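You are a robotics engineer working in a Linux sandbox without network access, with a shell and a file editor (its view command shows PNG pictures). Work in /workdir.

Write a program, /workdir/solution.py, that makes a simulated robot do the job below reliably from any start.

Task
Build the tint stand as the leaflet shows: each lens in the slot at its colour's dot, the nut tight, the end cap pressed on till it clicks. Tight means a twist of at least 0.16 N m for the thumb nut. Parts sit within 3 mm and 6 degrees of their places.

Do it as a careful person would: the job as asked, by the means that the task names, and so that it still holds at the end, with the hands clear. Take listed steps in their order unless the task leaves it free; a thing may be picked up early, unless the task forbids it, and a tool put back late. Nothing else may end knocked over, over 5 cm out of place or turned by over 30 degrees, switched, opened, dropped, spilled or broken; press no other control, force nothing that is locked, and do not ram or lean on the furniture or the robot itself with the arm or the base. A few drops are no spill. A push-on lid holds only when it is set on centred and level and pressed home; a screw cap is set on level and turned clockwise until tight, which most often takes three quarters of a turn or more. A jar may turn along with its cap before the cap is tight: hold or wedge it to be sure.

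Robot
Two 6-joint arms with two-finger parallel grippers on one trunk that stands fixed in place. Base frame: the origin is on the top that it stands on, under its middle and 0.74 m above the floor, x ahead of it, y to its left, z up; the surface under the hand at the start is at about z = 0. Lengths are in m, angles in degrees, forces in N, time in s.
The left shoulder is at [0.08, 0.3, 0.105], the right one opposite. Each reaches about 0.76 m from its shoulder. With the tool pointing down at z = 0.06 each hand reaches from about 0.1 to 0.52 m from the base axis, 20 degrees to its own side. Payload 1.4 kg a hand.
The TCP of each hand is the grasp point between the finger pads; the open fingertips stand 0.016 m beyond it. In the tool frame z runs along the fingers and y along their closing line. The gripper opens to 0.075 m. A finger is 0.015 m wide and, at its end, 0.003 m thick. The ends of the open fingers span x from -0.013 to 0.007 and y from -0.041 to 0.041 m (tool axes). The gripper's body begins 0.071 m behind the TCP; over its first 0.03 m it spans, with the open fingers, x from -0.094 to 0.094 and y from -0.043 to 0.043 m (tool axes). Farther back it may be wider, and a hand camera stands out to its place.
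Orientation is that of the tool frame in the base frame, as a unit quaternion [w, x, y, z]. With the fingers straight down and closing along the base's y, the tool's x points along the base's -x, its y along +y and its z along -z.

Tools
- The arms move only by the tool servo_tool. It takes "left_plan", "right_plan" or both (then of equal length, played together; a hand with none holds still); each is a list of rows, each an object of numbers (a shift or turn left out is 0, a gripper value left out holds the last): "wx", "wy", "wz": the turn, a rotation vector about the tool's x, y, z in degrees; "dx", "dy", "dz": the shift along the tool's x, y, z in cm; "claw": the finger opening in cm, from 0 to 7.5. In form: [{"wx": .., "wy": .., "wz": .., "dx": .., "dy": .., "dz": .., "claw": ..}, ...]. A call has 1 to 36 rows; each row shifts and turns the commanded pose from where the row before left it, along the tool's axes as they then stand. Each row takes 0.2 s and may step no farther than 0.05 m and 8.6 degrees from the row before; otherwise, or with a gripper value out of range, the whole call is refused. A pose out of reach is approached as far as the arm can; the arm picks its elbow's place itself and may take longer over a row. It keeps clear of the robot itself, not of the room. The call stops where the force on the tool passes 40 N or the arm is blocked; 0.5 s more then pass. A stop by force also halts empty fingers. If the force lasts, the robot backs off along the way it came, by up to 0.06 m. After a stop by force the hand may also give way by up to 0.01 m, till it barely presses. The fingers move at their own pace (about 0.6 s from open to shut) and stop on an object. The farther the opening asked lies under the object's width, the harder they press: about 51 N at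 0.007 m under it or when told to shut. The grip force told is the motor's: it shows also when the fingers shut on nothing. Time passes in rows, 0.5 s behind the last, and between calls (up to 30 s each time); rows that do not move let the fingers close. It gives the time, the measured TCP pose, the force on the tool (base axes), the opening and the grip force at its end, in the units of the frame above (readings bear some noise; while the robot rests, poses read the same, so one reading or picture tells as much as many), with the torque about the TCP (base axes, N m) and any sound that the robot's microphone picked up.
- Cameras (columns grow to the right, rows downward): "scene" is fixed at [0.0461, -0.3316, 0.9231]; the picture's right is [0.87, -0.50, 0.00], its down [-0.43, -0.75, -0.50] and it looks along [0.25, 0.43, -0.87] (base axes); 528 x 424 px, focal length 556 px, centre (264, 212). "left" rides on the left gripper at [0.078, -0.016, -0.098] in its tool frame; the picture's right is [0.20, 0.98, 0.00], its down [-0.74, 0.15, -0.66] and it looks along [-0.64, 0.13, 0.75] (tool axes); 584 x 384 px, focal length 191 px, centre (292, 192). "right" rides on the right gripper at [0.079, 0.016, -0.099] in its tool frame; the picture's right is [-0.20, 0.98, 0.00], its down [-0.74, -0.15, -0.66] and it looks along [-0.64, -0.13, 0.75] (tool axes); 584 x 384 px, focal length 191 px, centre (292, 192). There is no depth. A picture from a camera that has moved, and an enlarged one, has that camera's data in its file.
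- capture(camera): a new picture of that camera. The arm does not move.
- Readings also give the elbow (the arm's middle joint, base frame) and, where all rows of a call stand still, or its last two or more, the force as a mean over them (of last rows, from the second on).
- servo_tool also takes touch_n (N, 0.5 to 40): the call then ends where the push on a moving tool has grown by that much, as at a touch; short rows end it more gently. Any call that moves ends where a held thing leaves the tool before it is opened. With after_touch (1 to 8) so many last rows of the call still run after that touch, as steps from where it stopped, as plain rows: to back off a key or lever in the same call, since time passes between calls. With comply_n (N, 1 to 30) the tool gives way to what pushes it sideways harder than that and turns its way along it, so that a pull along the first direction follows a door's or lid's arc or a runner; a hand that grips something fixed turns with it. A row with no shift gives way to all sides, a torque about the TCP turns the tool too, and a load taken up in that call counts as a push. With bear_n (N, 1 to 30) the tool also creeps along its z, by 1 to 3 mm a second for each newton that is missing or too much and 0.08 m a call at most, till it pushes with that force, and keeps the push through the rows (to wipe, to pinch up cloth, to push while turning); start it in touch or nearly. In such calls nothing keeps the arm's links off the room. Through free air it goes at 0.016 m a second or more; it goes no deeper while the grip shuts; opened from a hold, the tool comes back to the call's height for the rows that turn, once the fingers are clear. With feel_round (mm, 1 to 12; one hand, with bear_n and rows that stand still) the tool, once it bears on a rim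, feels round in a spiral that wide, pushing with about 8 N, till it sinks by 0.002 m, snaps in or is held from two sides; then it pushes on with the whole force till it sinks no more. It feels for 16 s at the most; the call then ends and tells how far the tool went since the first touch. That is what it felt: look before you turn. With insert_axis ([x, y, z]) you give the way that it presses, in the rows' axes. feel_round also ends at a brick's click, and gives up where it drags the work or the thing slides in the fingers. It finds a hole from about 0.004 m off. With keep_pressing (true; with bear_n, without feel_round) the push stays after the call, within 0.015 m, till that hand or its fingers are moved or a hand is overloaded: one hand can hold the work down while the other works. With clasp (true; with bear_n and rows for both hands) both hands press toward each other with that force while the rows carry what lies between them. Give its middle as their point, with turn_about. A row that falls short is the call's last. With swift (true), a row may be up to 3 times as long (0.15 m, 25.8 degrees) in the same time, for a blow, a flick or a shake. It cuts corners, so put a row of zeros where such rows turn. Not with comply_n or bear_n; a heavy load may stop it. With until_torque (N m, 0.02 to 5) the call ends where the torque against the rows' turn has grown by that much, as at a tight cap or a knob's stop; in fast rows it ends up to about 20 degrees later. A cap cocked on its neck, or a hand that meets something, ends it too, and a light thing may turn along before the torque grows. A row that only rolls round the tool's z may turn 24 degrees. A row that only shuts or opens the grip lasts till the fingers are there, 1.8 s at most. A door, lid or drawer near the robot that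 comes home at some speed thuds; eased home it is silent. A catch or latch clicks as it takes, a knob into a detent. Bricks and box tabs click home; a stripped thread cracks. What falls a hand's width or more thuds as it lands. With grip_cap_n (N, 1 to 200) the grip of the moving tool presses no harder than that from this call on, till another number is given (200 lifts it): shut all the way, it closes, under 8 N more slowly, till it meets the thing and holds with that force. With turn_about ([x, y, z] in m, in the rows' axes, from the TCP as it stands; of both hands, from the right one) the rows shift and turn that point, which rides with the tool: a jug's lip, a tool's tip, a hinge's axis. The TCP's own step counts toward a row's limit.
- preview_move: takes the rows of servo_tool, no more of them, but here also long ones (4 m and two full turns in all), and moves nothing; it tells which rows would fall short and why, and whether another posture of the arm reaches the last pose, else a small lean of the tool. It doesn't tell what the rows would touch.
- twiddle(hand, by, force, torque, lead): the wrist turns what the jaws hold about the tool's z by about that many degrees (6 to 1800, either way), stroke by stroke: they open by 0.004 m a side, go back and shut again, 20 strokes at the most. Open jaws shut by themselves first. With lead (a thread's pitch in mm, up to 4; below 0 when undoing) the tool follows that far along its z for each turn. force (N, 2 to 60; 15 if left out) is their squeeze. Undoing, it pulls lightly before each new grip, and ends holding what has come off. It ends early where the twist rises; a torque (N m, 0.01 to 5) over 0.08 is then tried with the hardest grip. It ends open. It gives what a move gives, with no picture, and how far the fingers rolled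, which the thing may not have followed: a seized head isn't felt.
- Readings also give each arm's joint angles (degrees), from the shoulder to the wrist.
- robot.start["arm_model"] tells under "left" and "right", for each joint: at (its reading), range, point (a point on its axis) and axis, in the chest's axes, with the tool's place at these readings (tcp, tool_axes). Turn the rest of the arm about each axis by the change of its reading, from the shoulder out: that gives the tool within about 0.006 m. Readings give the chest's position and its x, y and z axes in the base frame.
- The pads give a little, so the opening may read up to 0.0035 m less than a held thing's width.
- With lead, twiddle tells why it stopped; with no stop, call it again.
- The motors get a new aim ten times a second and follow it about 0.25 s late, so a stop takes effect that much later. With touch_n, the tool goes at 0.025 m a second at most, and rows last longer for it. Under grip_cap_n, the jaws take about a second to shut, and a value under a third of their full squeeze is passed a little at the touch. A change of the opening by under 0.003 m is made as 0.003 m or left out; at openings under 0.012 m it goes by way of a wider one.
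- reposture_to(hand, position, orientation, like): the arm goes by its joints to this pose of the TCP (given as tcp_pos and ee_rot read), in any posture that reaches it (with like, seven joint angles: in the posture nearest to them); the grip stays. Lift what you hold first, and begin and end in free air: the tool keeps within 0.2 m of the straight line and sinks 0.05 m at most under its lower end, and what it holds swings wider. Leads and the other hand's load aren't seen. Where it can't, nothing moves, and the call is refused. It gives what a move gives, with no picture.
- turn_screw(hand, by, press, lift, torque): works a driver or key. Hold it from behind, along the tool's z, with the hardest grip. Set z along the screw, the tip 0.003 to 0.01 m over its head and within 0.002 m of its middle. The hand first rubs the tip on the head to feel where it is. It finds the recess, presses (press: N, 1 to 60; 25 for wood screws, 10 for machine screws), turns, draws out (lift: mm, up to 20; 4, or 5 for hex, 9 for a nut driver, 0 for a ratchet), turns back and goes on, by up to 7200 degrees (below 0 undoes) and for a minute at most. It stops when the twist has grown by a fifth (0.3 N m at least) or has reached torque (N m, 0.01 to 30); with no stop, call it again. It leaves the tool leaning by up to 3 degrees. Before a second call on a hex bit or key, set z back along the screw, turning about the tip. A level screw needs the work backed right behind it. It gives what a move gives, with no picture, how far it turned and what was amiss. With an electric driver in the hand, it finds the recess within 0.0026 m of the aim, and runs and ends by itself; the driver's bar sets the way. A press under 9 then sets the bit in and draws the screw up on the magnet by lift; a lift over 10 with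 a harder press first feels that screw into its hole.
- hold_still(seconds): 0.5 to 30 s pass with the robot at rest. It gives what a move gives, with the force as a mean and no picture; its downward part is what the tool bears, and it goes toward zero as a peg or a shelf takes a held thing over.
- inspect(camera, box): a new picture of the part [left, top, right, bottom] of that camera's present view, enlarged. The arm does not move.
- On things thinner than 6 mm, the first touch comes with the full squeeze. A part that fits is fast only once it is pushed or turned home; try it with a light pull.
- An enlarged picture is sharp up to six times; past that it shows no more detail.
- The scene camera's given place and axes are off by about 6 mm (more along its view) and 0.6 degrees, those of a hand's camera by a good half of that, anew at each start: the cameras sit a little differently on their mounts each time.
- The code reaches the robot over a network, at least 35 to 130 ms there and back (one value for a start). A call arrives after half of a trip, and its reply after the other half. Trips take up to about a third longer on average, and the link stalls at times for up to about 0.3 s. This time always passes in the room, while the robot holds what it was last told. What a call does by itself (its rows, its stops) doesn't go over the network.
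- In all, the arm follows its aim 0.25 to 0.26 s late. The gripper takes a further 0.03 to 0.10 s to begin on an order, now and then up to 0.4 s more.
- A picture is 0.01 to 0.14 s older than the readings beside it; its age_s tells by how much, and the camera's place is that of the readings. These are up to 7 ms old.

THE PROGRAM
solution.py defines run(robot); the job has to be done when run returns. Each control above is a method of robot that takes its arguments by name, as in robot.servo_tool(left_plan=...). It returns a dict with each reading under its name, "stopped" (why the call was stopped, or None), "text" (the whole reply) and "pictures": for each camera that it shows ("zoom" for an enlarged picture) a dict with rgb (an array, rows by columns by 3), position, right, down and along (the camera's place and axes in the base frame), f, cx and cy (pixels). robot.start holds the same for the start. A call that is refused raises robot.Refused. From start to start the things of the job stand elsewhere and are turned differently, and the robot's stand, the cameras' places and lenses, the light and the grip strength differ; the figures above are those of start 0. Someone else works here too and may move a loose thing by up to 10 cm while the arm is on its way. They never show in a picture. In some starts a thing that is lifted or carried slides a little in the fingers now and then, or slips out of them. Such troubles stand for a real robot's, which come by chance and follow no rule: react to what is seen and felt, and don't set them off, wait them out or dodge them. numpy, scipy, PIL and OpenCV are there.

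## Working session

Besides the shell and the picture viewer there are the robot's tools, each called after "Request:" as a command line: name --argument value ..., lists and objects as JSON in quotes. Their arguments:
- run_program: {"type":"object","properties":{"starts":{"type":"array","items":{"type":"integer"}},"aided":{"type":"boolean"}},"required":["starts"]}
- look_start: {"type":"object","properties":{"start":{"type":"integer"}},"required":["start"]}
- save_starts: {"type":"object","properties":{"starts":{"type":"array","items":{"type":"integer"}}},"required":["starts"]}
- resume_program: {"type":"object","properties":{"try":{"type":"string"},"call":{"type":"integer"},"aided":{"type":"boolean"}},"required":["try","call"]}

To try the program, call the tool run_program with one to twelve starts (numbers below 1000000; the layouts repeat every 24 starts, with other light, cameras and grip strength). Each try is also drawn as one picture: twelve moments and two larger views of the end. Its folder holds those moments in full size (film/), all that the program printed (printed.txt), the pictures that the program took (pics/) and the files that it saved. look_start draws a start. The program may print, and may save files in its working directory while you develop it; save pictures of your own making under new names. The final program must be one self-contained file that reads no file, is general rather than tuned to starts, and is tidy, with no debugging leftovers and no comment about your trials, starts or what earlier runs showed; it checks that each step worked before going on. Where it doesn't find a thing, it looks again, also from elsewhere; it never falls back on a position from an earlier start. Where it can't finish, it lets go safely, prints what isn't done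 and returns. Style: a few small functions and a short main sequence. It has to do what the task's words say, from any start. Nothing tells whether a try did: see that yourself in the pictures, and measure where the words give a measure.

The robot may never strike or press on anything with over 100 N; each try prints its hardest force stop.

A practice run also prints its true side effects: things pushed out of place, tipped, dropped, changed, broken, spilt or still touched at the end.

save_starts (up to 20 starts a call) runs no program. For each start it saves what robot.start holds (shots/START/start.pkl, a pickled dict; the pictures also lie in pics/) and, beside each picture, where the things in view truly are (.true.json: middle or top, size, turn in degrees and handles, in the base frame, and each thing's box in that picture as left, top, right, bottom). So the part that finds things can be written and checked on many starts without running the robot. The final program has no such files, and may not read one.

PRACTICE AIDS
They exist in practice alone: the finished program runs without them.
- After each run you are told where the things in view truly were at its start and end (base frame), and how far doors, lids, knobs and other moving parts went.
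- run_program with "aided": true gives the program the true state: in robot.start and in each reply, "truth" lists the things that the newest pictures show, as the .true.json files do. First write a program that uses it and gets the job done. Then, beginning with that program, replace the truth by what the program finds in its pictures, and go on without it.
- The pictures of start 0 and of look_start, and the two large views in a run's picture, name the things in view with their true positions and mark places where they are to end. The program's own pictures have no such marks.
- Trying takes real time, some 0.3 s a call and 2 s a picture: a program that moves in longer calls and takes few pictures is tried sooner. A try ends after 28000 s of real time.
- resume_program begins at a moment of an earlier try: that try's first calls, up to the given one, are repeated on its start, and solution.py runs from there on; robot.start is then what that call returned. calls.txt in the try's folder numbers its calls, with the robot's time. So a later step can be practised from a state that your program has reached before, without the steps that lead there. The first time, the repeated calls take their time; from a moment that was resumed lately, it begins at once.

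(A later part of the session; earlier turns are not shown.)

Request:
run_program --starts '[48,49,50,51,52,53,54,55,56,57,58,59]' --aided true

```text
start 48: the program ran to its end; ended at 2931 s after 1477 calls; force stops 0; side effects: none; picture: runs/055_start48/film.png
truly, at the start (base frame, m): spindle base middle [0.302, 0.169, 0.1], turned 143.0 degrees; foot collar middle [0.24, 0.038, 0.007], turned -78.0 degrees; sample lens middle [0.488, -0.188, 0.031], turned -88.0 degrees; sample lens middle [0.423, 0.321, 0.031], turned -65.0 degrees; sample lens middle [0.439, -0.131, 0.031], turned -88.0 degrees; sample lens middle [0.442, 0.394, 0.031], turned -65.0 degrees; sample lens middle [0.485, -0.072, 0.031], turned -88.0 degrees; sample lens middle [0.374, 0.427, 0.031], turned -65.0 degrees; sample lens middle [0.44, -0.189, 0.031], turned -88.0 degrees; sample lens middle [0.418, 0.447, 0.031], turned -65.0 degrees; large tier middle [0.157, 0.471, 0.015], turned 115.0 degrees; sample lens middle [0.437, -0.073, 0.031], turned -88.0 degrees; sample lens middle [0.398, 0.374, 0.031], turned -65.0 degrees; sample lens middle [0.466, 0.341, 0.031], turned -65.0 degrees; sample lens middle [0.487, -0.13, 0.031], turned -88.0 degrees; small tier middle [0.119, 0.084, 0.015], turned 65.0 degrees
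truly, at the end (base frame, m): spindle base middle [0.255, -0.001, 0.1], turned -6.0 degrees; sample lens middle [0.247, -0.06, 0.057], turned 172.0 degrees; sample lens middle [0.291, -0.048, 0.057], turned -142.0 degrees; sample lens middle [0.316, -0.009, 0.057], turned -98.0 degrees; sample lens middle [0.303, 0.035, 0.057], turned 128.0 degrees; sample lens middle [0.264, 0.059, 0.057], turned 172.0 degrees; sample lens middle [0.219, 0.047, 0.057], turned -143.0 degrees; sample lens middle [0.196, 0.008, 0.057], turned -96.0 degrees; sample lens middle [0.208, -0.037, 0.057], turned -53.0 degrees; large tier middle [0.255, -0.001, 0.043], turned -8.0 degrees; sample lens middle [0.259, 0.03, 0.115], turned -7.0 degrees; sample lens middle [0.288, -0.004, 0.115], turned -97.0 degrees; sample lens middle [0.252, -0.033, 0.115], turned -7.0 degrees; sample lens middle [0.224, 0.003, 0.115], turned -97.0 degrees; small tier middle [0.255, 0.0, 0.101], turned -7.0 degrees; tier spacer middle [0.255, -0.001, 0.13], turned 6.0 degrees
end

start 49: the program ran to its end; ended at 2230 s after 1176 calls; force stops 0; side effects: none; picture: runs/055_start49/film.png
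truly, at the start (base frame, m): spindle base middle [0.35, -0.125, 0.1], turned 56.0 degrees; foot collar middle [0.366, 0.015, 0.007], turned -4.0 degrees; sample lens middle [0.468, -0.404, 0.031], turned -113.0 degrees; sample lens middle [0.44, 0.039, 0.031], turned -86.0 degrees; sample lens middle [0.446, -0.332, 0.031], turned -113.0 degrees; sample lens middle [0.484, 0.1, 0.031], turned -86.0 degrees; sample lens middle [0.512, -0.297, 0.031], turned -113.0 degrees; sample lens middle [0.432, 0.154, 0.031], turned -86.0 degrees; sample lens middle [0.423, -0.386, 0.031], turned -113.0 degrees; sample lens middle [0.48, 0.158, 0.031], turned -86.0 degrees; large tier middle [0.249, 0.206, 0.015], turned -17.0 degrees; sample lens middle [0.468, -0.279, 0.031], turned -113.0 degrees; sample lens middle [0.436, 0.096, 0.031], turned -86.0 degrees; sample lens middle [0.488, 0.042, 0.031], turned -86.0 degrees; sample lens middle [0.49, -0.351, 0.031], turned -113.0 degrees; small tier middle [0.18, -0.348, 0.015], turned 78.0 degrees
truly, at the end (base frame, m): spindle base middle [0.244, 0.006, 0.1], turned 0.0 degrees; sample lens middle [0.246, -0.054, 0.057], turned -178.0 degrees; sample lens middle [0.288, -0.035, 0.057], turned -133.0 degrees; sample lens middle [0.304, 0.008, 0.057], turned 94.0 degrees; sample lens middle [0.201, 0.047, 0.057], turned -135.0 degrees; sample lens middle [0.185, 0.004, 0.057], turned -87.0 degrees; sample lens middle [0.203, -0.038, 0.057], turned -43.0 degrees; large tier middle [0.244, 0.006, 0.043], turned 2.0 degrees; sample lens middle [0.245, 0.036, 0.115], turned -179.0 degrees; sample lens middle [0.213, 0.005, 0.115], turned -90.0 degrees; sample lens middle [0.245, -0.024, 0.115], turned 0.0 degrees; sample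 lens middle [0.275, 0.005, 0.115], turned -91.0 degrees; small tier middle [0.244, 0.005, 0.101], turned 0.0 degrees; tier spacer middle [0.244, 0.005, 0.13], turned 10.0 degrees; tier spacer middle [0.245, 0.006, 0.072], turned -113.0 degrees; name drum middle [0.244, 0.005, 0.157], turned 6.0 degrees
end

start 50: the program ran to its end; ended at 2837 s after 1395 calls; force stops 2, the hardest at 41 N; side effects: none; picture: runs/055_start50/film.png
truly, at the start (base frame, m): spindle base middle [0.177, 0.187, 0.1], turned 80.0 degrees; foot collar middle [0.232, 0.07, 0.007], turned -55.0 degrees; sample lens middle [0.498, -0.137, 0.031], turned -92.0 degrees; sample lens middle [0.4, 0.396, 0.031], turned -94.0 degrees; sample lens middle [0.452, -0.077, 0.031], turned -92.0 degrees; sample lens middle [0.452, 0.45, 0.031], turned -94.0 degrees; sample lens middle [0.503, -0.021, 0.031], turned -92.0 degrees; sample lens middle [0.408, 0.511, 0.031], turned -94.0 degrees; sample lens middle [0.45, -0.135, 0.031], turned -92.0 degrees; sample lens middle [0.456, 0.508, 0.031], turned -94.0 degrees; large tier middle [0.283, 0.43, 0.015], turned 94.0 degrees; sample lens middle [0.455, -0.019, 0.031], turned -92.0 degrees; sample lens middle [0.404, 0.453, 0.031], turned -94.0 degrees; sample lens middle [0.448, 0.392, 0.031], turned -94.0 degrees; sample lens middle [0.5, -0.079, 0.031], turned -92.0 degrees; small tier middle [0.43, 0.147, 0.015], turned -129.0 degrees
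truly, at the end (base frame, m): spindle base middle [0.247, 0.001, 0.1], turned -1.0 degrees; sample lens middle [0.238, -0.058, 0.057], turned 172.0 degrees; sample lens middle [0.284, -0.048, 0.057], turned 37.0 degrees; sample lens middle [0.306, -0.007, 0.057], turned -99.0 degrees; sample lens middle [0.294, 0.037, 0.057], turned 127.0 degrees; sample lens middle [0.255, 0.06, 0.057], turned 172.0 degrees; sample lens middle [0.241, -0.031, 0.115], turned 171.0 degrees; sample lens middle [0.187, 0.009, 0.057], turned -97.0 degrees; sample lens middle [0.197, -0.036, 0.057], turned 127.0 degrees; large tier middle [0.246, 0.001, 0.043], turned -8.0 degrees; sample lens middle [0.252, 0.032, 0.115], turned -9.0 degrees; sample lens middle [0.277, -0.004, 0.115], turned 81.0 degrees; sample lens middle [0.21, 0.049, 0.057], turned 37.0 degrees; sample lens middle [0.216, 0.006, 0.115], turned -99.0 degrees; small tier middle [0.246, 0.001, 0.101], turned -9.0 degrees; tier spacer middle [0.247, 0.002, 0.13], turned -68.0 degrees
FAILED nut injected missed the nut

start 51: the program ran to its end; ended at 1598 s after 834 calls; force stops 5, the hardest at 45 N; side effects: none; picture: runs/055_start51/film.png
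truly, at the start (base frame, m): spindle base middle [0.295, -0.071, 0.1], turned -3.0 degrees; foot collar middle [0.319, -0.29, 0.007], turned -61.0 degrees; sample lens middle [0.548, -0.361, 0.031], turned -77.0 degrees; sample lens middle [0.413, 0.236, 0.031], turned -91.0 degrees; sample lens middle [0.488, -0.316, 0.031], turned -77.0 degrees; sample lens middle [0.463, 0.293, 0.031], turned -91.0 degrees; sample lens middle [0.521, -0.248, 0.031], turned -77.0 degrees; sample lens middle [0.416, 0.352, 0.031], turned -91.0 degrees; sample lens middle [0.501, -0.372, 0.031], turned -77.0 degrees; sample lens middle [0.464, 0.351, 0.031], turned -91.0 degrees; large tier middle [0.259, 0.164, 0.015], turned -15.0 degrees; sample lens middle [0.474, -0.259, 0.031], turned -77.0 degrees; sample lens middle [0.415, 0.294, 0.031], turned -91.0 degrees; sample lens middle [0.461, 0.235, 0.031], turned -91.0 degrees; sample lens middle [0.534, -0.304, 0.031], turned -77.0 degrees; small tier middle [0.184, -0.31, 0.015], turned 13.0 degrees
truly, at the end (base frame, m): spindle base middle [0.252, -0.01, 0.1], turned -3.0 degrees; sample lens middle [0.249, -0.068, 0.057], turned -3.0 degrees; sample lens middle [0.292, -0.054, 0.057], turned -136.0 degrees; sample lens middle [0.312, -0.012, 0.057], turned 86.0 degrees; sample lens middle [0.297, 0.032, 0.057], turned -48.0 degrees; sample lens middle [0.254, 0.051, 0.057], turned -2.0 degrees; sample lens middle [0.211, 0.035, 0.057], turned -137.0 degrees; sample lens middle [0.192, -0.007, 0.057], turned 88.0 degrees; sample lens middle [0.207, -0.05, 0.057], turned 131.0 degrees; large tier middle [0.252, -0.01, 0.043], turned -3.0 degrees; sample lens middle [0.253, 0.022, 0.115], turned -2.0 degrees; sample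 lens middle [0.221, -0.009, 0.115], turned -92.0 degrees; sample lens middle [0.251, -0.041, 0.115], turned -4.0 degrees; sample lens middle [0.283, -0.012, 0.115], turned 87.0 degrees; small tier middle [0.252, -0.01, 0.101], turned -3.0 degrees; tier spacer middle [0.298, 0.308, 0.01], turned 126.0 degrees
FAILED spacer injected the left arm was stopped: stopped in row 4 (left hand): the force on the tool passed its limit at 45 N (the readings are from after the stop); the commanded pose is now the measured one

start 52: the program ran to its end; ended at 2490 s after 1203 calls; force stops 0; side effects: none; picture: runs/055_start52/film.png
truly, at the start (base frame, m): spindle base middle [0.253, -0.028, 0.1], turned -26.0 degrees; foot collar middle [0.208, -0.376, 0.007], turned 92.0 degrees; sample lens middle [0.48, -0.341, 0.031], turned -93.0 degrees; sample lens middle [0.413, 0.153, 0.031], turned -101.0 degrees; sample lens middle [0.435, -0.281, 0.031], turned -93.0 degrees; sample lens middle [0.471, 0.2, 0.031], turned -101.0 degrees; sample lens middle [0.485, -0.225, 0.031], turned -93.0 degrees; sample lens middle [0.436, 0.266, 0.031], turned -101.0 degrees; sample lens middle [0.432, -0.339, 0.031], turned -93.0 degrees; sample lens middle [0.483, 0.257, 0.031], turned -101.0 degrees; large tier middle [0.234, 0.218, 0.015], turned -138.0 degrees; sample lens middle [0.437, -0.223, 0.031], turned -93.0 degrees; sample lens middle [0.424, 0.209, 0.031], turned -101.0 degrees; sample lens middle [0.46, 0.143, 0.031], turned -101.0 degrees; sample lens middle [0.483, -0.283, 0.031], turned -93.0 degrees; small tier middle [0.198, -0.206, 0.015], turned -34.0 degrees
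truly, at the end (base frame, m): spindle base middle [0.221, -0.017, 0.1], turned -27.0 degrees; sample lens middle [0.193, -0.07, 0.057], turned -27.0 degrees; sample lens middle [0.194, -0.003, 0.115], turned -118.0 degrees; sample lens middle [0.249, -0.031, 0.115], turned -118.0 degrees; sample lens middle [0.278, 0.002, 0.057], turned -71.0 degrees; sample lens middle [0.248, 0.037, 0.057], turned 153.0 degrees; sample lens middle [0.202, 0.04, 0.057], turned 17.0 degrees; sample lens middle [0.167, 0.01, 0.057], turned 64.0 degrees; sample lens middle [0.164, -0.035, 0.057], turned 107.0 degrees; large tier middle [0.221, -0.017, 0.043], turned -27.0 degrees; sample lens middle [0.274, -0.044, 0.057], turned -118.0 degrees; sample lens middle [0.235, 0.011, 0.115], turned -27.0 degrees; sample lens middle [0.206, -0.046, 0.115], turned -27.0 degrees; sample lens middle [0.239, -0.074, 0.057], turned -164.0 degrees; small tier middle [0.221, -0.017, 0.101], turned -27.0 degrees; tier spacer middle [0.221, -0.017, 0.13], turned 108.0 degrees
end

start 53: the program ran to its end; ended at 2159 s after 1104 calls; force stops 0; side effects: none; picture: runs/055_start53/film.png
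truly, at the start (base frame, m): spindle base middle [0.285, -0.073, 0.1], turned 59.0 degrees; foot collar middle [0.477, -0.02, 0.007], turned 127.0 degrees; sample lens middle [0.517, -0.425, 0.031], turned -58.0 degrees; sample lens middle [0.443, 0.093, 0.031], turned -89.0 degrees; sample lens middle [0.446, -0.402, 0.031], turned -58.0 degrees; sample lens middle [0.489, 0.152, 0.031], turned -89.0 degrees; sample lens middle [0.456, -0.327, 0.031], turned -58.0 degrees; sample lens middle [0.44, 0.209, 0.031], turned -89.0 degrees; sample lens middle [0.477, -0.451, 0.031], turned -58.0 degrees; sample lens middle [0.488, 0.21, 0.031], turned -89.0 degrees; large tier middle [0.28, 0.214, 0.015], turned -112.0 degrees; sample lens middle [0.415, -0.353, 0.031], turned -58.0 degrees; sample lens middle [0.441, 0.151, 0.031], turned -89.0 degrees; sample lens middle [0.491, 0.094, 0.031], turned -89.0 degrees; sample lens middle [0.487, -0.376, 0.031], turned -58.0 degrees; small tier middle [0.192, -0.251, 0.015], turned 53.0 degrees
truly, at the end (base frame, m): spindle base middle [0.226, -0.004, 0.1], turned -14.0 degrees; sample lens middle [0.217, -0.173, 0.002], turned -125.0 degrees; sample lens middle [0.197, 0.005, 0.115], turned -106.0 degrees; sample lens middle [0.285, -0.018, 0.057], turned 75.0 degrees; sample lens middle [0.278, 0.028, 0.057], turned -59.0 degrees; sample lens middle [0.241, 0.055, 0.057], turned -13.0 degrees; sample lens middle [0.195, 0.048, 0.057], turned -149.0 degrees; sample lens middle [0.168, 0.011, 0.057], turned 78.0 degrees; sample lens middle [0.175, -0.034, 0.057], turned -59.0 degrees; large tier middle [0.226, -0.003, 0.043], turned -14.0 degrees; sample lens middle [0.235, 0.026, 0.115], turned -15.0 degrees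; sample lens middle [0.257, -0.011, 0.115], turned -105.0 degrees; sample lens middle [0.218, -0.033, 0.115], turned -15.0 degrees; sample lens middle [0.259, -0.056, 0.057], turned 31.0 degrees; small tier middle [0.227, -0.004, 0.101], turned -15.0 degrees; tier spacer middle [0.227, -0.003, 0.13], turned -168.0 degrees
end

start 54: the program ran to its end; ended at 2387 s after 1288 calls; force stops 4, the hardest at 41 N; side effects: none; picture: runs/055_start54/film.png
truly, at the start (base frame, m): spindle base middle [0.203, -0.056, 0.1], turned -89.0 degrees; foot collar middle [0.129, -0.403, 0.007], turned 25.0 degrees; sample lens middle [0.391, -0.305, 0.031], turned -72.0 degrees; sample lens middle [0.379, 0.175, 0.031], turned -89.0 degrees; sample lens middle [0.328, -0.265, 0.031], turned -72.0 degrees; sample lens middle [0.426, 0.233, 0.031], turned -89.0 degrees; sample lens middle [0.356, -0.195, 0.031], turned -72.0 degrees; sample lens middle [0.378, 0.291, 0.031], turned -89.0 degrees; sample lens middle [0.345, -0.32, 0.031], turned -72.0 degrees; sample lens middle [0.426, 0.291, 0.031], turned -89.0 degrees; large tier middle [0.226, 0.14, 0.015], turned 67.0 degrees; sample lens middle [0.31, -0.21, 0.031], turned -72.0 degrees; sample lens middle [0.378, 0.233, 0.031], turned -89.0 degrees; sample lens middle [0.427, 0.175, 0.031], turned -89.0 degrees; sample lens middle [0.373, -0.25, 0.031], turned -72.0 degrees; small tier middle [0.179, -0.222, 0.015], turned 14.0 degrees
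truly, at the end (base frame, m): spindle base middle [0.229, -0.012, 0.1], turned -94.0 degrees; sample lens middle [0.168, -0.011, 0.057], turned 88.0 degrees; sample lens middle [0.186, -0.052, 0.057], turned -47.0 degrees; sample lens middle [0.226, -0.072, 0.057], turned -1.0 degrees; sample lens middle [0.27, -0.056, 0.057], turned -136.0 degrees; sample lens middle [0.288, -0.014, 0.057], turned -92.0 degrees; sample lens middle [0.272, 0.029, 0.057], turned -47.0 degrees; sample lens middle [0.231, 0.048, 0.057], turned -2.0 degrees; sample lens middle [0.187, 0.031, 0.057], turned -137.0 degrees; large tier middle [0.229, -0.012, 0.043], turned -92.0 degrees; sample lens middle [0.26, -0.014, 0.115], turned -95.0 degrees; sample lens middle [0.23, 0.02, 0.115], turned -3.0 degrees; sample lens middle [0.198, -0.011, 0.115], turned -94.0 degrees; sample lens middle [0.227, -0.044, 0.115], turned 177.0 degrees; small tier middle [0.229, -0.013, 0.101], turned -93.0 degrees; tier spacer middle [0.228, -0.012, 0.13], turned 74.0 degrees
end

start 55: the program ran to its end; ended at 2045 s after 1073 calls; force stops 0; side effects: none; picture: runs/055_start55/film.png
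truly, at the start (base frame, m): spindle base middle [0.217, -0.013, 0.1], turned 15.0 degrees; foot collar middle [0.438, -0.128, 0.007], turned 34.0 degrees; sample lens middle [0.441, -0.381, 0.031], turned -105.0 degrees; sample lens middle [0.418, 0.197, 0.031], turned -101.0 degrees; sample lens middle [0.409, -0.312, 0.031], turned -105.0 degrees; sample lens middle [0.476, 0.245, 0.031], turned -101.0 degrees; sample lens middle [0.471, -0.269, 0.031], turned -105.0 degrees; sample lens middle [0.44, 0.311, 0.031], turned -101.0 degrees; sample lens middle [0.394, -0.368, 0.031], turned -105.0 degrees; sample lens middle [0.487, 0.302, 0.031], turned -101.0 degrees; large tier middle [0.264, 0.174, 0.015], turned 86.0 degrees; sample lens middle [0.424, -0.256, 0.031], turned -105.0 degrees; sample lens middle [0.429, 0.254, 0.031], turned -101.0 degrees; sample lens middle [0.465, 0.188, 0.031], turned -101.0 degrees; sample lens middle [0.456, -0.325, 0.031], turned -105.0 degrees; small tier middle [0.285, -0.171, 0.015], turned -102.0 degrees
truly, at the end (base frame, m): spindle base middle [0.246, 0.015, 0.1], turned -7.0 degrees; sample lens middle [0.239, -0.045, 0.057], turned 174.0 degrees; sample lens middle [0.283, -0.031, 0.057], turned -141.0 degrees; sample lens middle [0.305, 0.008, 0.057], turned -97.0 degrees; sample lens middle [0.292, 0.053, 0.057], turned 129.0 degrees; sample lens middle [0.253, 0.076, 0.057], turned 174.0 degrees; sample lens middle [0.208, 0.062, 0.057], turned 37.0 degrees; sample lens middle [0.186, 0.021, 0.057], turned -96.0 degrees; sample lens middle [0.199, -0.022, 0.057], turned 129.0 degrees; large tier middle [0.246, 0.015, 0.043], turned -6.0 degrees; sample lens middle [0.243, -0.015, 0.115], turned 174.0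 degrees; sample lens middle [0.277, 0.012, 0.115], turned 84.0 degrees; sample lens middle [0.493, 0.183, 0.012], turned -101.0 degrees; sample lens middle [0.215, 0.018, 0.115], turned -97.0 degrees; small tier middle [0.246, 0.015, 0.101], turned -6.0 degrees; tier spacer middle [0.246, 0.015, 0.13], turned -117.0 degrees
FAILED grey injected no pose to pick up the grey lens
end

start 56: the program ran to its end; ended at 2336 s after 1144 calls; force stops 0; side effects: none; picture: runs/055_start56/film.png
truly, at the start (base frame, m): spindle base middle [0.317, 0.211, 0.1], turned -124.0 degrees; foot collar middle [0.444, 0.258, 0.007], turned -138.0 degrees; sample lens middle [0.528, -0.069, 0.031], turned -77.0 degrees; sample lens middle [0.335, 0.481, 0.031], turned -115.0 degrees; sample lens middle [0.467, -0.023, 0.031], turned -77.0 degrees; sample lens middle [0.402, 0.513, 0.031], turned -115.0 degrees; sample lens middle [0.501, 0.044, 0.031], turned -77.0 degrees; sample lens middle [0.383, 0.586, 0.031], turned -115.0 degrees; sample lens middle [0.481, -0.08, 0.031], turned -77.0 degrees; sample lens middle [0.427, 0.566, 0.031], turned -115.0 degrees; large tier middle [0.159, 0.534, 0.015], turned 165.0 degrees; sample lens middle [0.454, 0.033, 0.031], turned -77.0 degrees; sample lens middle [0.359, 0.533, 0.031], turned -115.0 degrees; sample lens middle [0.378, 0.461, 0.031], turned -115.0 degrees; sample lens middle [0.514, -0.012, 0.031], turned -77.0 degrees; small tier middle [0.255, -0.008, 0.015], turned 79.0 degrees
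truly, at the end (base frame, m): spindle base middle [0.244, 0.018, 0.1], turned -177.0 degrees; sample lens middle [0.58, -0.053, 0.002], turned -82.0 degrees; sample lens middle [0.201, 0.057, 0.057], turned 48.0 degrees; sample lens middle [0.184, 0.015, 0.057], turned -88.0 degrees; sample lens middle [0.203, -0.027, 0.057], turned 138.0 degrees; sample lens middle [0.247, -0.044, 0.057], turned 3.0 degrees; sample lens middle [0.288, -0.023, 0.057], turned 49.0 degrees; sample lens middle [0.304, 0.02, 0.057], turned -89.0 degrees; large tier middle [0.244, 0.017, 0.043], turned -177.0 degrees; sample lens middle [0.241, 0.049, 0.115], turned 4.0 degrees; sample lens middle [0.275, 0.02, 0.115], turned 95.0 degrees; sample lens middle [0.247, -0.013, 0.115], turned -176.0 degrees; sample lens middle [0.213, 0.015, 0.115], turned -85.0 degrees; small tier middle [0.244, 0.018, 0.101], turned -175.0 degrees; tier spacer middle [0.244, 0.017, 0.13], turned -165.0 degrees; name drum middle [0.245, 0.018, 0.157], turned 79.0 degrees
FAILED red injected no pose to pick up the red lens
end

start 57: the program ran to its end; ended at 2640 s after 1285 calls; force stops 0; side effects: ts tip is still touched; picture: runs/055_start57/film.png
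truly, at the start (base frame, m): spindle base middle [0.442, -0.181, 0.1], turned -167.0 degrees; foot collar middle [0.61, -0.396, 0.007], turned 126.0 degrees; sample lens middle [0.438, -0.439, 0.031], turned -89.0 degrees; sample lens middle [0.393, 0.162, 0.031], turned -90.0 degrees; sample lens middle [0.389, -0.382, 0.031], turned -89.0 degrees; sample lens middle [0.441, 0.221, 0.031], turned -90.0 degrees; sample lens middle [0.436, -0.323, 0.031], turned -89.0 degrees; sample lens middle [0.393, 0.278, 0.031], turned -90.0 degrees; sample lens middle [0.39, -0.44, 0.031], turned -89.0 degrees; sample lens middle [0.441, 0.279, 0.031], turned -90.0 degrees; large tier middle [0.252, 0.135, 0.015], turned -68.0 degrees; sample lens middle [0.388, -0.324, 0.031], turned -89.0 degrees; sample lens middle [0.393, 0.22, 0.031], turned -90.0 degrees; sample lens middle [0.441, 0.163, 0.031], turned -90.0 degrees; sample lens middle [0.437, -0.381, 0.031], turned -89.0 degrees; small tier middle [0.163, -0.091, 0.015], turned -62.0 degrees
truly, at the end (base frame, m): spindle base middle [0.226, -0.023, 0.1], turned 180.0 degrees; sample lens middle [0.227, 0.039, 0.057], turned -1.0 degrees; sample lens middle [0.183, 0.021, 0.057], turned -136.0 degrees; sample lens middle [0.164, -0.022, 0.057], turned 89.0 degrees; sample lens middle [0.185, -0.064, 0.057], turned -46.0 degrees; sample lens middle [0.226, -0.083, 0.057], turned -1.0 degrees; sample lens middle [0.267, -0.065, 0.057], turned -136.0 degrees; sample lens middle [0.284, -0.024, 0.057], turned 89.0 degrees; sample lens middle [0.27, 0.02, 0.057], turned -46.0 degrees; large tier middle [0.226, -0.023, 0.043], turned 179.0 degrees; sample lens middle [0.227, -0.056, 0.115], turned 0.0 degrees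; sample lens middle [0.257, -0.023, 0.115], turned 90.0 degrees; sample lens middle [0.226, 0.008, 0.115], turned 0.0 degrees; sample lens middle [0.195, -0.023, 0.115], turned 90.0 degrees; small tier middle [0.226, -0.023, 0.101], turned -180.0 degrees; tier spacer middle [0.226, -0.023, 0.13], turned 69.0 degrees
FAILED cap injected no pose to bring the cap over the stud

start 58: the program ran to its end; ended at 2168 s after 1106 calls; force stops 0; side effects: none; picture: runs/055_start58/film.png
truly, at the start (base frame, m): spindle base middle [0.313, 0.17, 0.1], turned -77.0 degrees; foot collar middle [0.319, 0.042, 0.007], turned -128.0 degrees; sample lens middle [0.448, -0.183, 0.031], turned -93.0 degrees; sample lens middle [0.365, 0.336, 0.031], turned -92.0 degrees; sample lens middle [0.403, -0.123, 0.031], turned -93.0 degrees; sample lens middle [0.415, 0.393, 0.031], turned -92.0 degrees; sample lens middle [0.454, -0.067, 0.031], turned -93.0 degrees; sample lens middle [0.368, 0.452, 0.031], turned -92.0 degrees; sample lens middle [0.4, -0.181, 0.031], turned -93.0 degrees; sample lens middle [0.416, 0.451, 0.031], turned -92.0 degrees; large tier middle [0.142, 0.069, 0.015], turned 176.0 degrees; sample lens middle [0.406, -0.065, 0.031], turned -93.0 degrees; sample lens middle [0.367, 0.394, 0.031], turned -92.0 degrees; sample lens middle [0.413, 0.335, 0.031], turned -92.0 degrees; sample lens middle [0.451, -0.125, 0.031], turned -93.0 degrees; small tier middle [0.264, -0.104, 0.015], turned -137.0 degrees
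truly, at the end (base frame, m): spindle base middle [0.229, -0.004, 0.1], turned 179.0 degrees; sample lens middle [0.231, 0.057, 0.057], turned 179.0 degrees; sample lens middle [0.188, 0.039, 0.057], turned 44.0 degrees; sample lens middle [0.198, -0.004, 0.115], turned -91.0 degrees; sample lens middle [0.186, -0.046, 0.057], turned 135.0 degrees; sample lens middle [0.228, -0.064, 0.057], turned 179.0 degrees; sample lens middle [0.269, -0.047, 0.057], turned 44.0 degrees; sample lens middle [0.289, -0.006, 0.057], turned -92.0 degrees; sample lens middle [0.272, 0.037, 0.057], turned 135.0 degrees; large tier middle [0.229, -0.004, 0.043], turned 179.0 degrees; sample lens middle [0.23, 0.026, 0.115], turned 180.0 degrees; sample lens middle [0.26, -0.005, 0.115], turned 90.0 degrees; sample lens middle [0.169, -0.003, 0.057], turned 89.0 degrees; sample lens middle [0.228, -0.037, 0.115], turned 179.0 degrees; small tier middle [0.229, -0.005, 0.101], turned 179.0 degrees; tier spacer middle [0.229, -0.005, 0.13], turned -117.0 degrees
end

start 59: the program ran to its end; ended at 2699 s after 1462 calls; force stops 2, the hardest at 41 N; side effects: none; picture: runs/055_start59/film.png
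truly, at the start (base frame, m): spindle base middle [0.198, -0.064, 0.1], turned 13.0 degrees; foot collar middle [0.562, -0.278, 0.007], turned 144.0 degrees; sample lens middle [0.447, -0.359, 0.031], turned -90.0 degrees; sample lens middle [0.422, 0.254, 0.031], turned -103.0 degrees; sample lens middle [0.399, -0.301, 0.031], turned -90.0 degrees; sample lens middle [0.482, 0.299, 0.031], turned -103.0 degrees; sample lens middle [0.447, -0.243, 0.031], turned -90.0 degrees; sample lens middle [0.449, 0.367, 0.031], turned -103.0 degrees; sample lens middle [0.399, -0.359, 0.031], turned -90.0 degrees; sample lens middle [0.496, 0.356, 0.031], turned -103.0 degrees; large tier middle [0.216, 0.155, 0.015], turned -27.0 degrees; sample lens middle [0.399, -0.243, 0.031], turned -90.0 degrees; sample lens middle [0.436, 0.31, 0.031], turned -103.0 degrees; sample lens middle [0.469, 0.243, 0.031], turned -103.0 degrees; sample lens middle [0.447, -0.301, 0.031], turned -90.0 degrees; small tier middle [0.23, -0.33, 0.015], turned -124.0 degrees
truly, at the end (base frame, m): spindle base middle [0.235, -0.016, 0.1], turned -13.0 degrees; sample lens middle [0.225, -0.074, 0.057], turned -10.0 degrees; sample lens middle [0.264, -0.02, 0.115], turned 83.0 degrees; sample lens middle [0.268, -0.064, 0.057], turned 35.0 degrees; sample lens middle [0.284, 0.018, 0.057], turned 125.0 degrees; sample lens middle [0.246, 0.044, 0.057], turned 170.0 degrees; sample lens middle [0.201, 0.033, 0.057], turned 35.0 degrees; sample lens middle [0.175, -0.005, 0.057], turned 80.0 degrees; sample lens middle [0.185, -0.05, 0.057], turned 125.0 degrees; large tier middle [0.235, -0.016, 0.043], turned -10.0 degrees; sample lens middle [0.239, 0.014, 0.115], turned 173.0 degrees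; sample lens middle [0.314, -0.237, 0.019], turned 164.0 degrees; sample lens middle [0.231, -0.047, 0.115], turned 173.0 degrees; sample lens middle [0.294, -0.027, 0.057], turned 80.0 degrees; small tier middle [0.235, -0.016, 0.101], turned -7.0 degrees; tier spacer middle [0.235, -0.016, 0.13], turned 129.0 degrees
FAILED brown injected no free way for the left arm
FAILED cap injected no pose to move the cap
```

```bash
cd /workdir; ls; wc -l src/*.py; cat dev/build.py; cat dev/full.py
```

```text
dev
mont.py
o1.txt
o2.txt
pics
runs
shots
solution.py
src
src_050
src_054
src_055
start0
tmp.png
tmp.py
v.png
  241 src/a_base.py
  157 src/b_arm.py
  180 src/c_move.py
  226 src/d_see.py
  226 src/e_find.py
  108 src/f_plan.py
  189 src/g_handle.py
  280 src/h_build.py
  161 src/i_fallen.py
  125 src/j_lens.py
  102 src/k_main.py
 1995 total
import glob,re,sys
def source(dev=True):
    s=''.join(open(f).read() for f in sorted(glob.glob('/workdir/src/[a-z]_*.py')))
    if not dev: s=re.sub(r'(?m)^ *note\(.*\)\n','',s)
    return s
if __name__=='__main__':
    open('/workdir/dev/tint.py','w').write(source()+'\ndef note(*a): pass\n')
import sys; sys.path.insert(0,'/workdir/dev')
from harness import *
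def run(robot):
    tint.run(begin(robot,4000))
```

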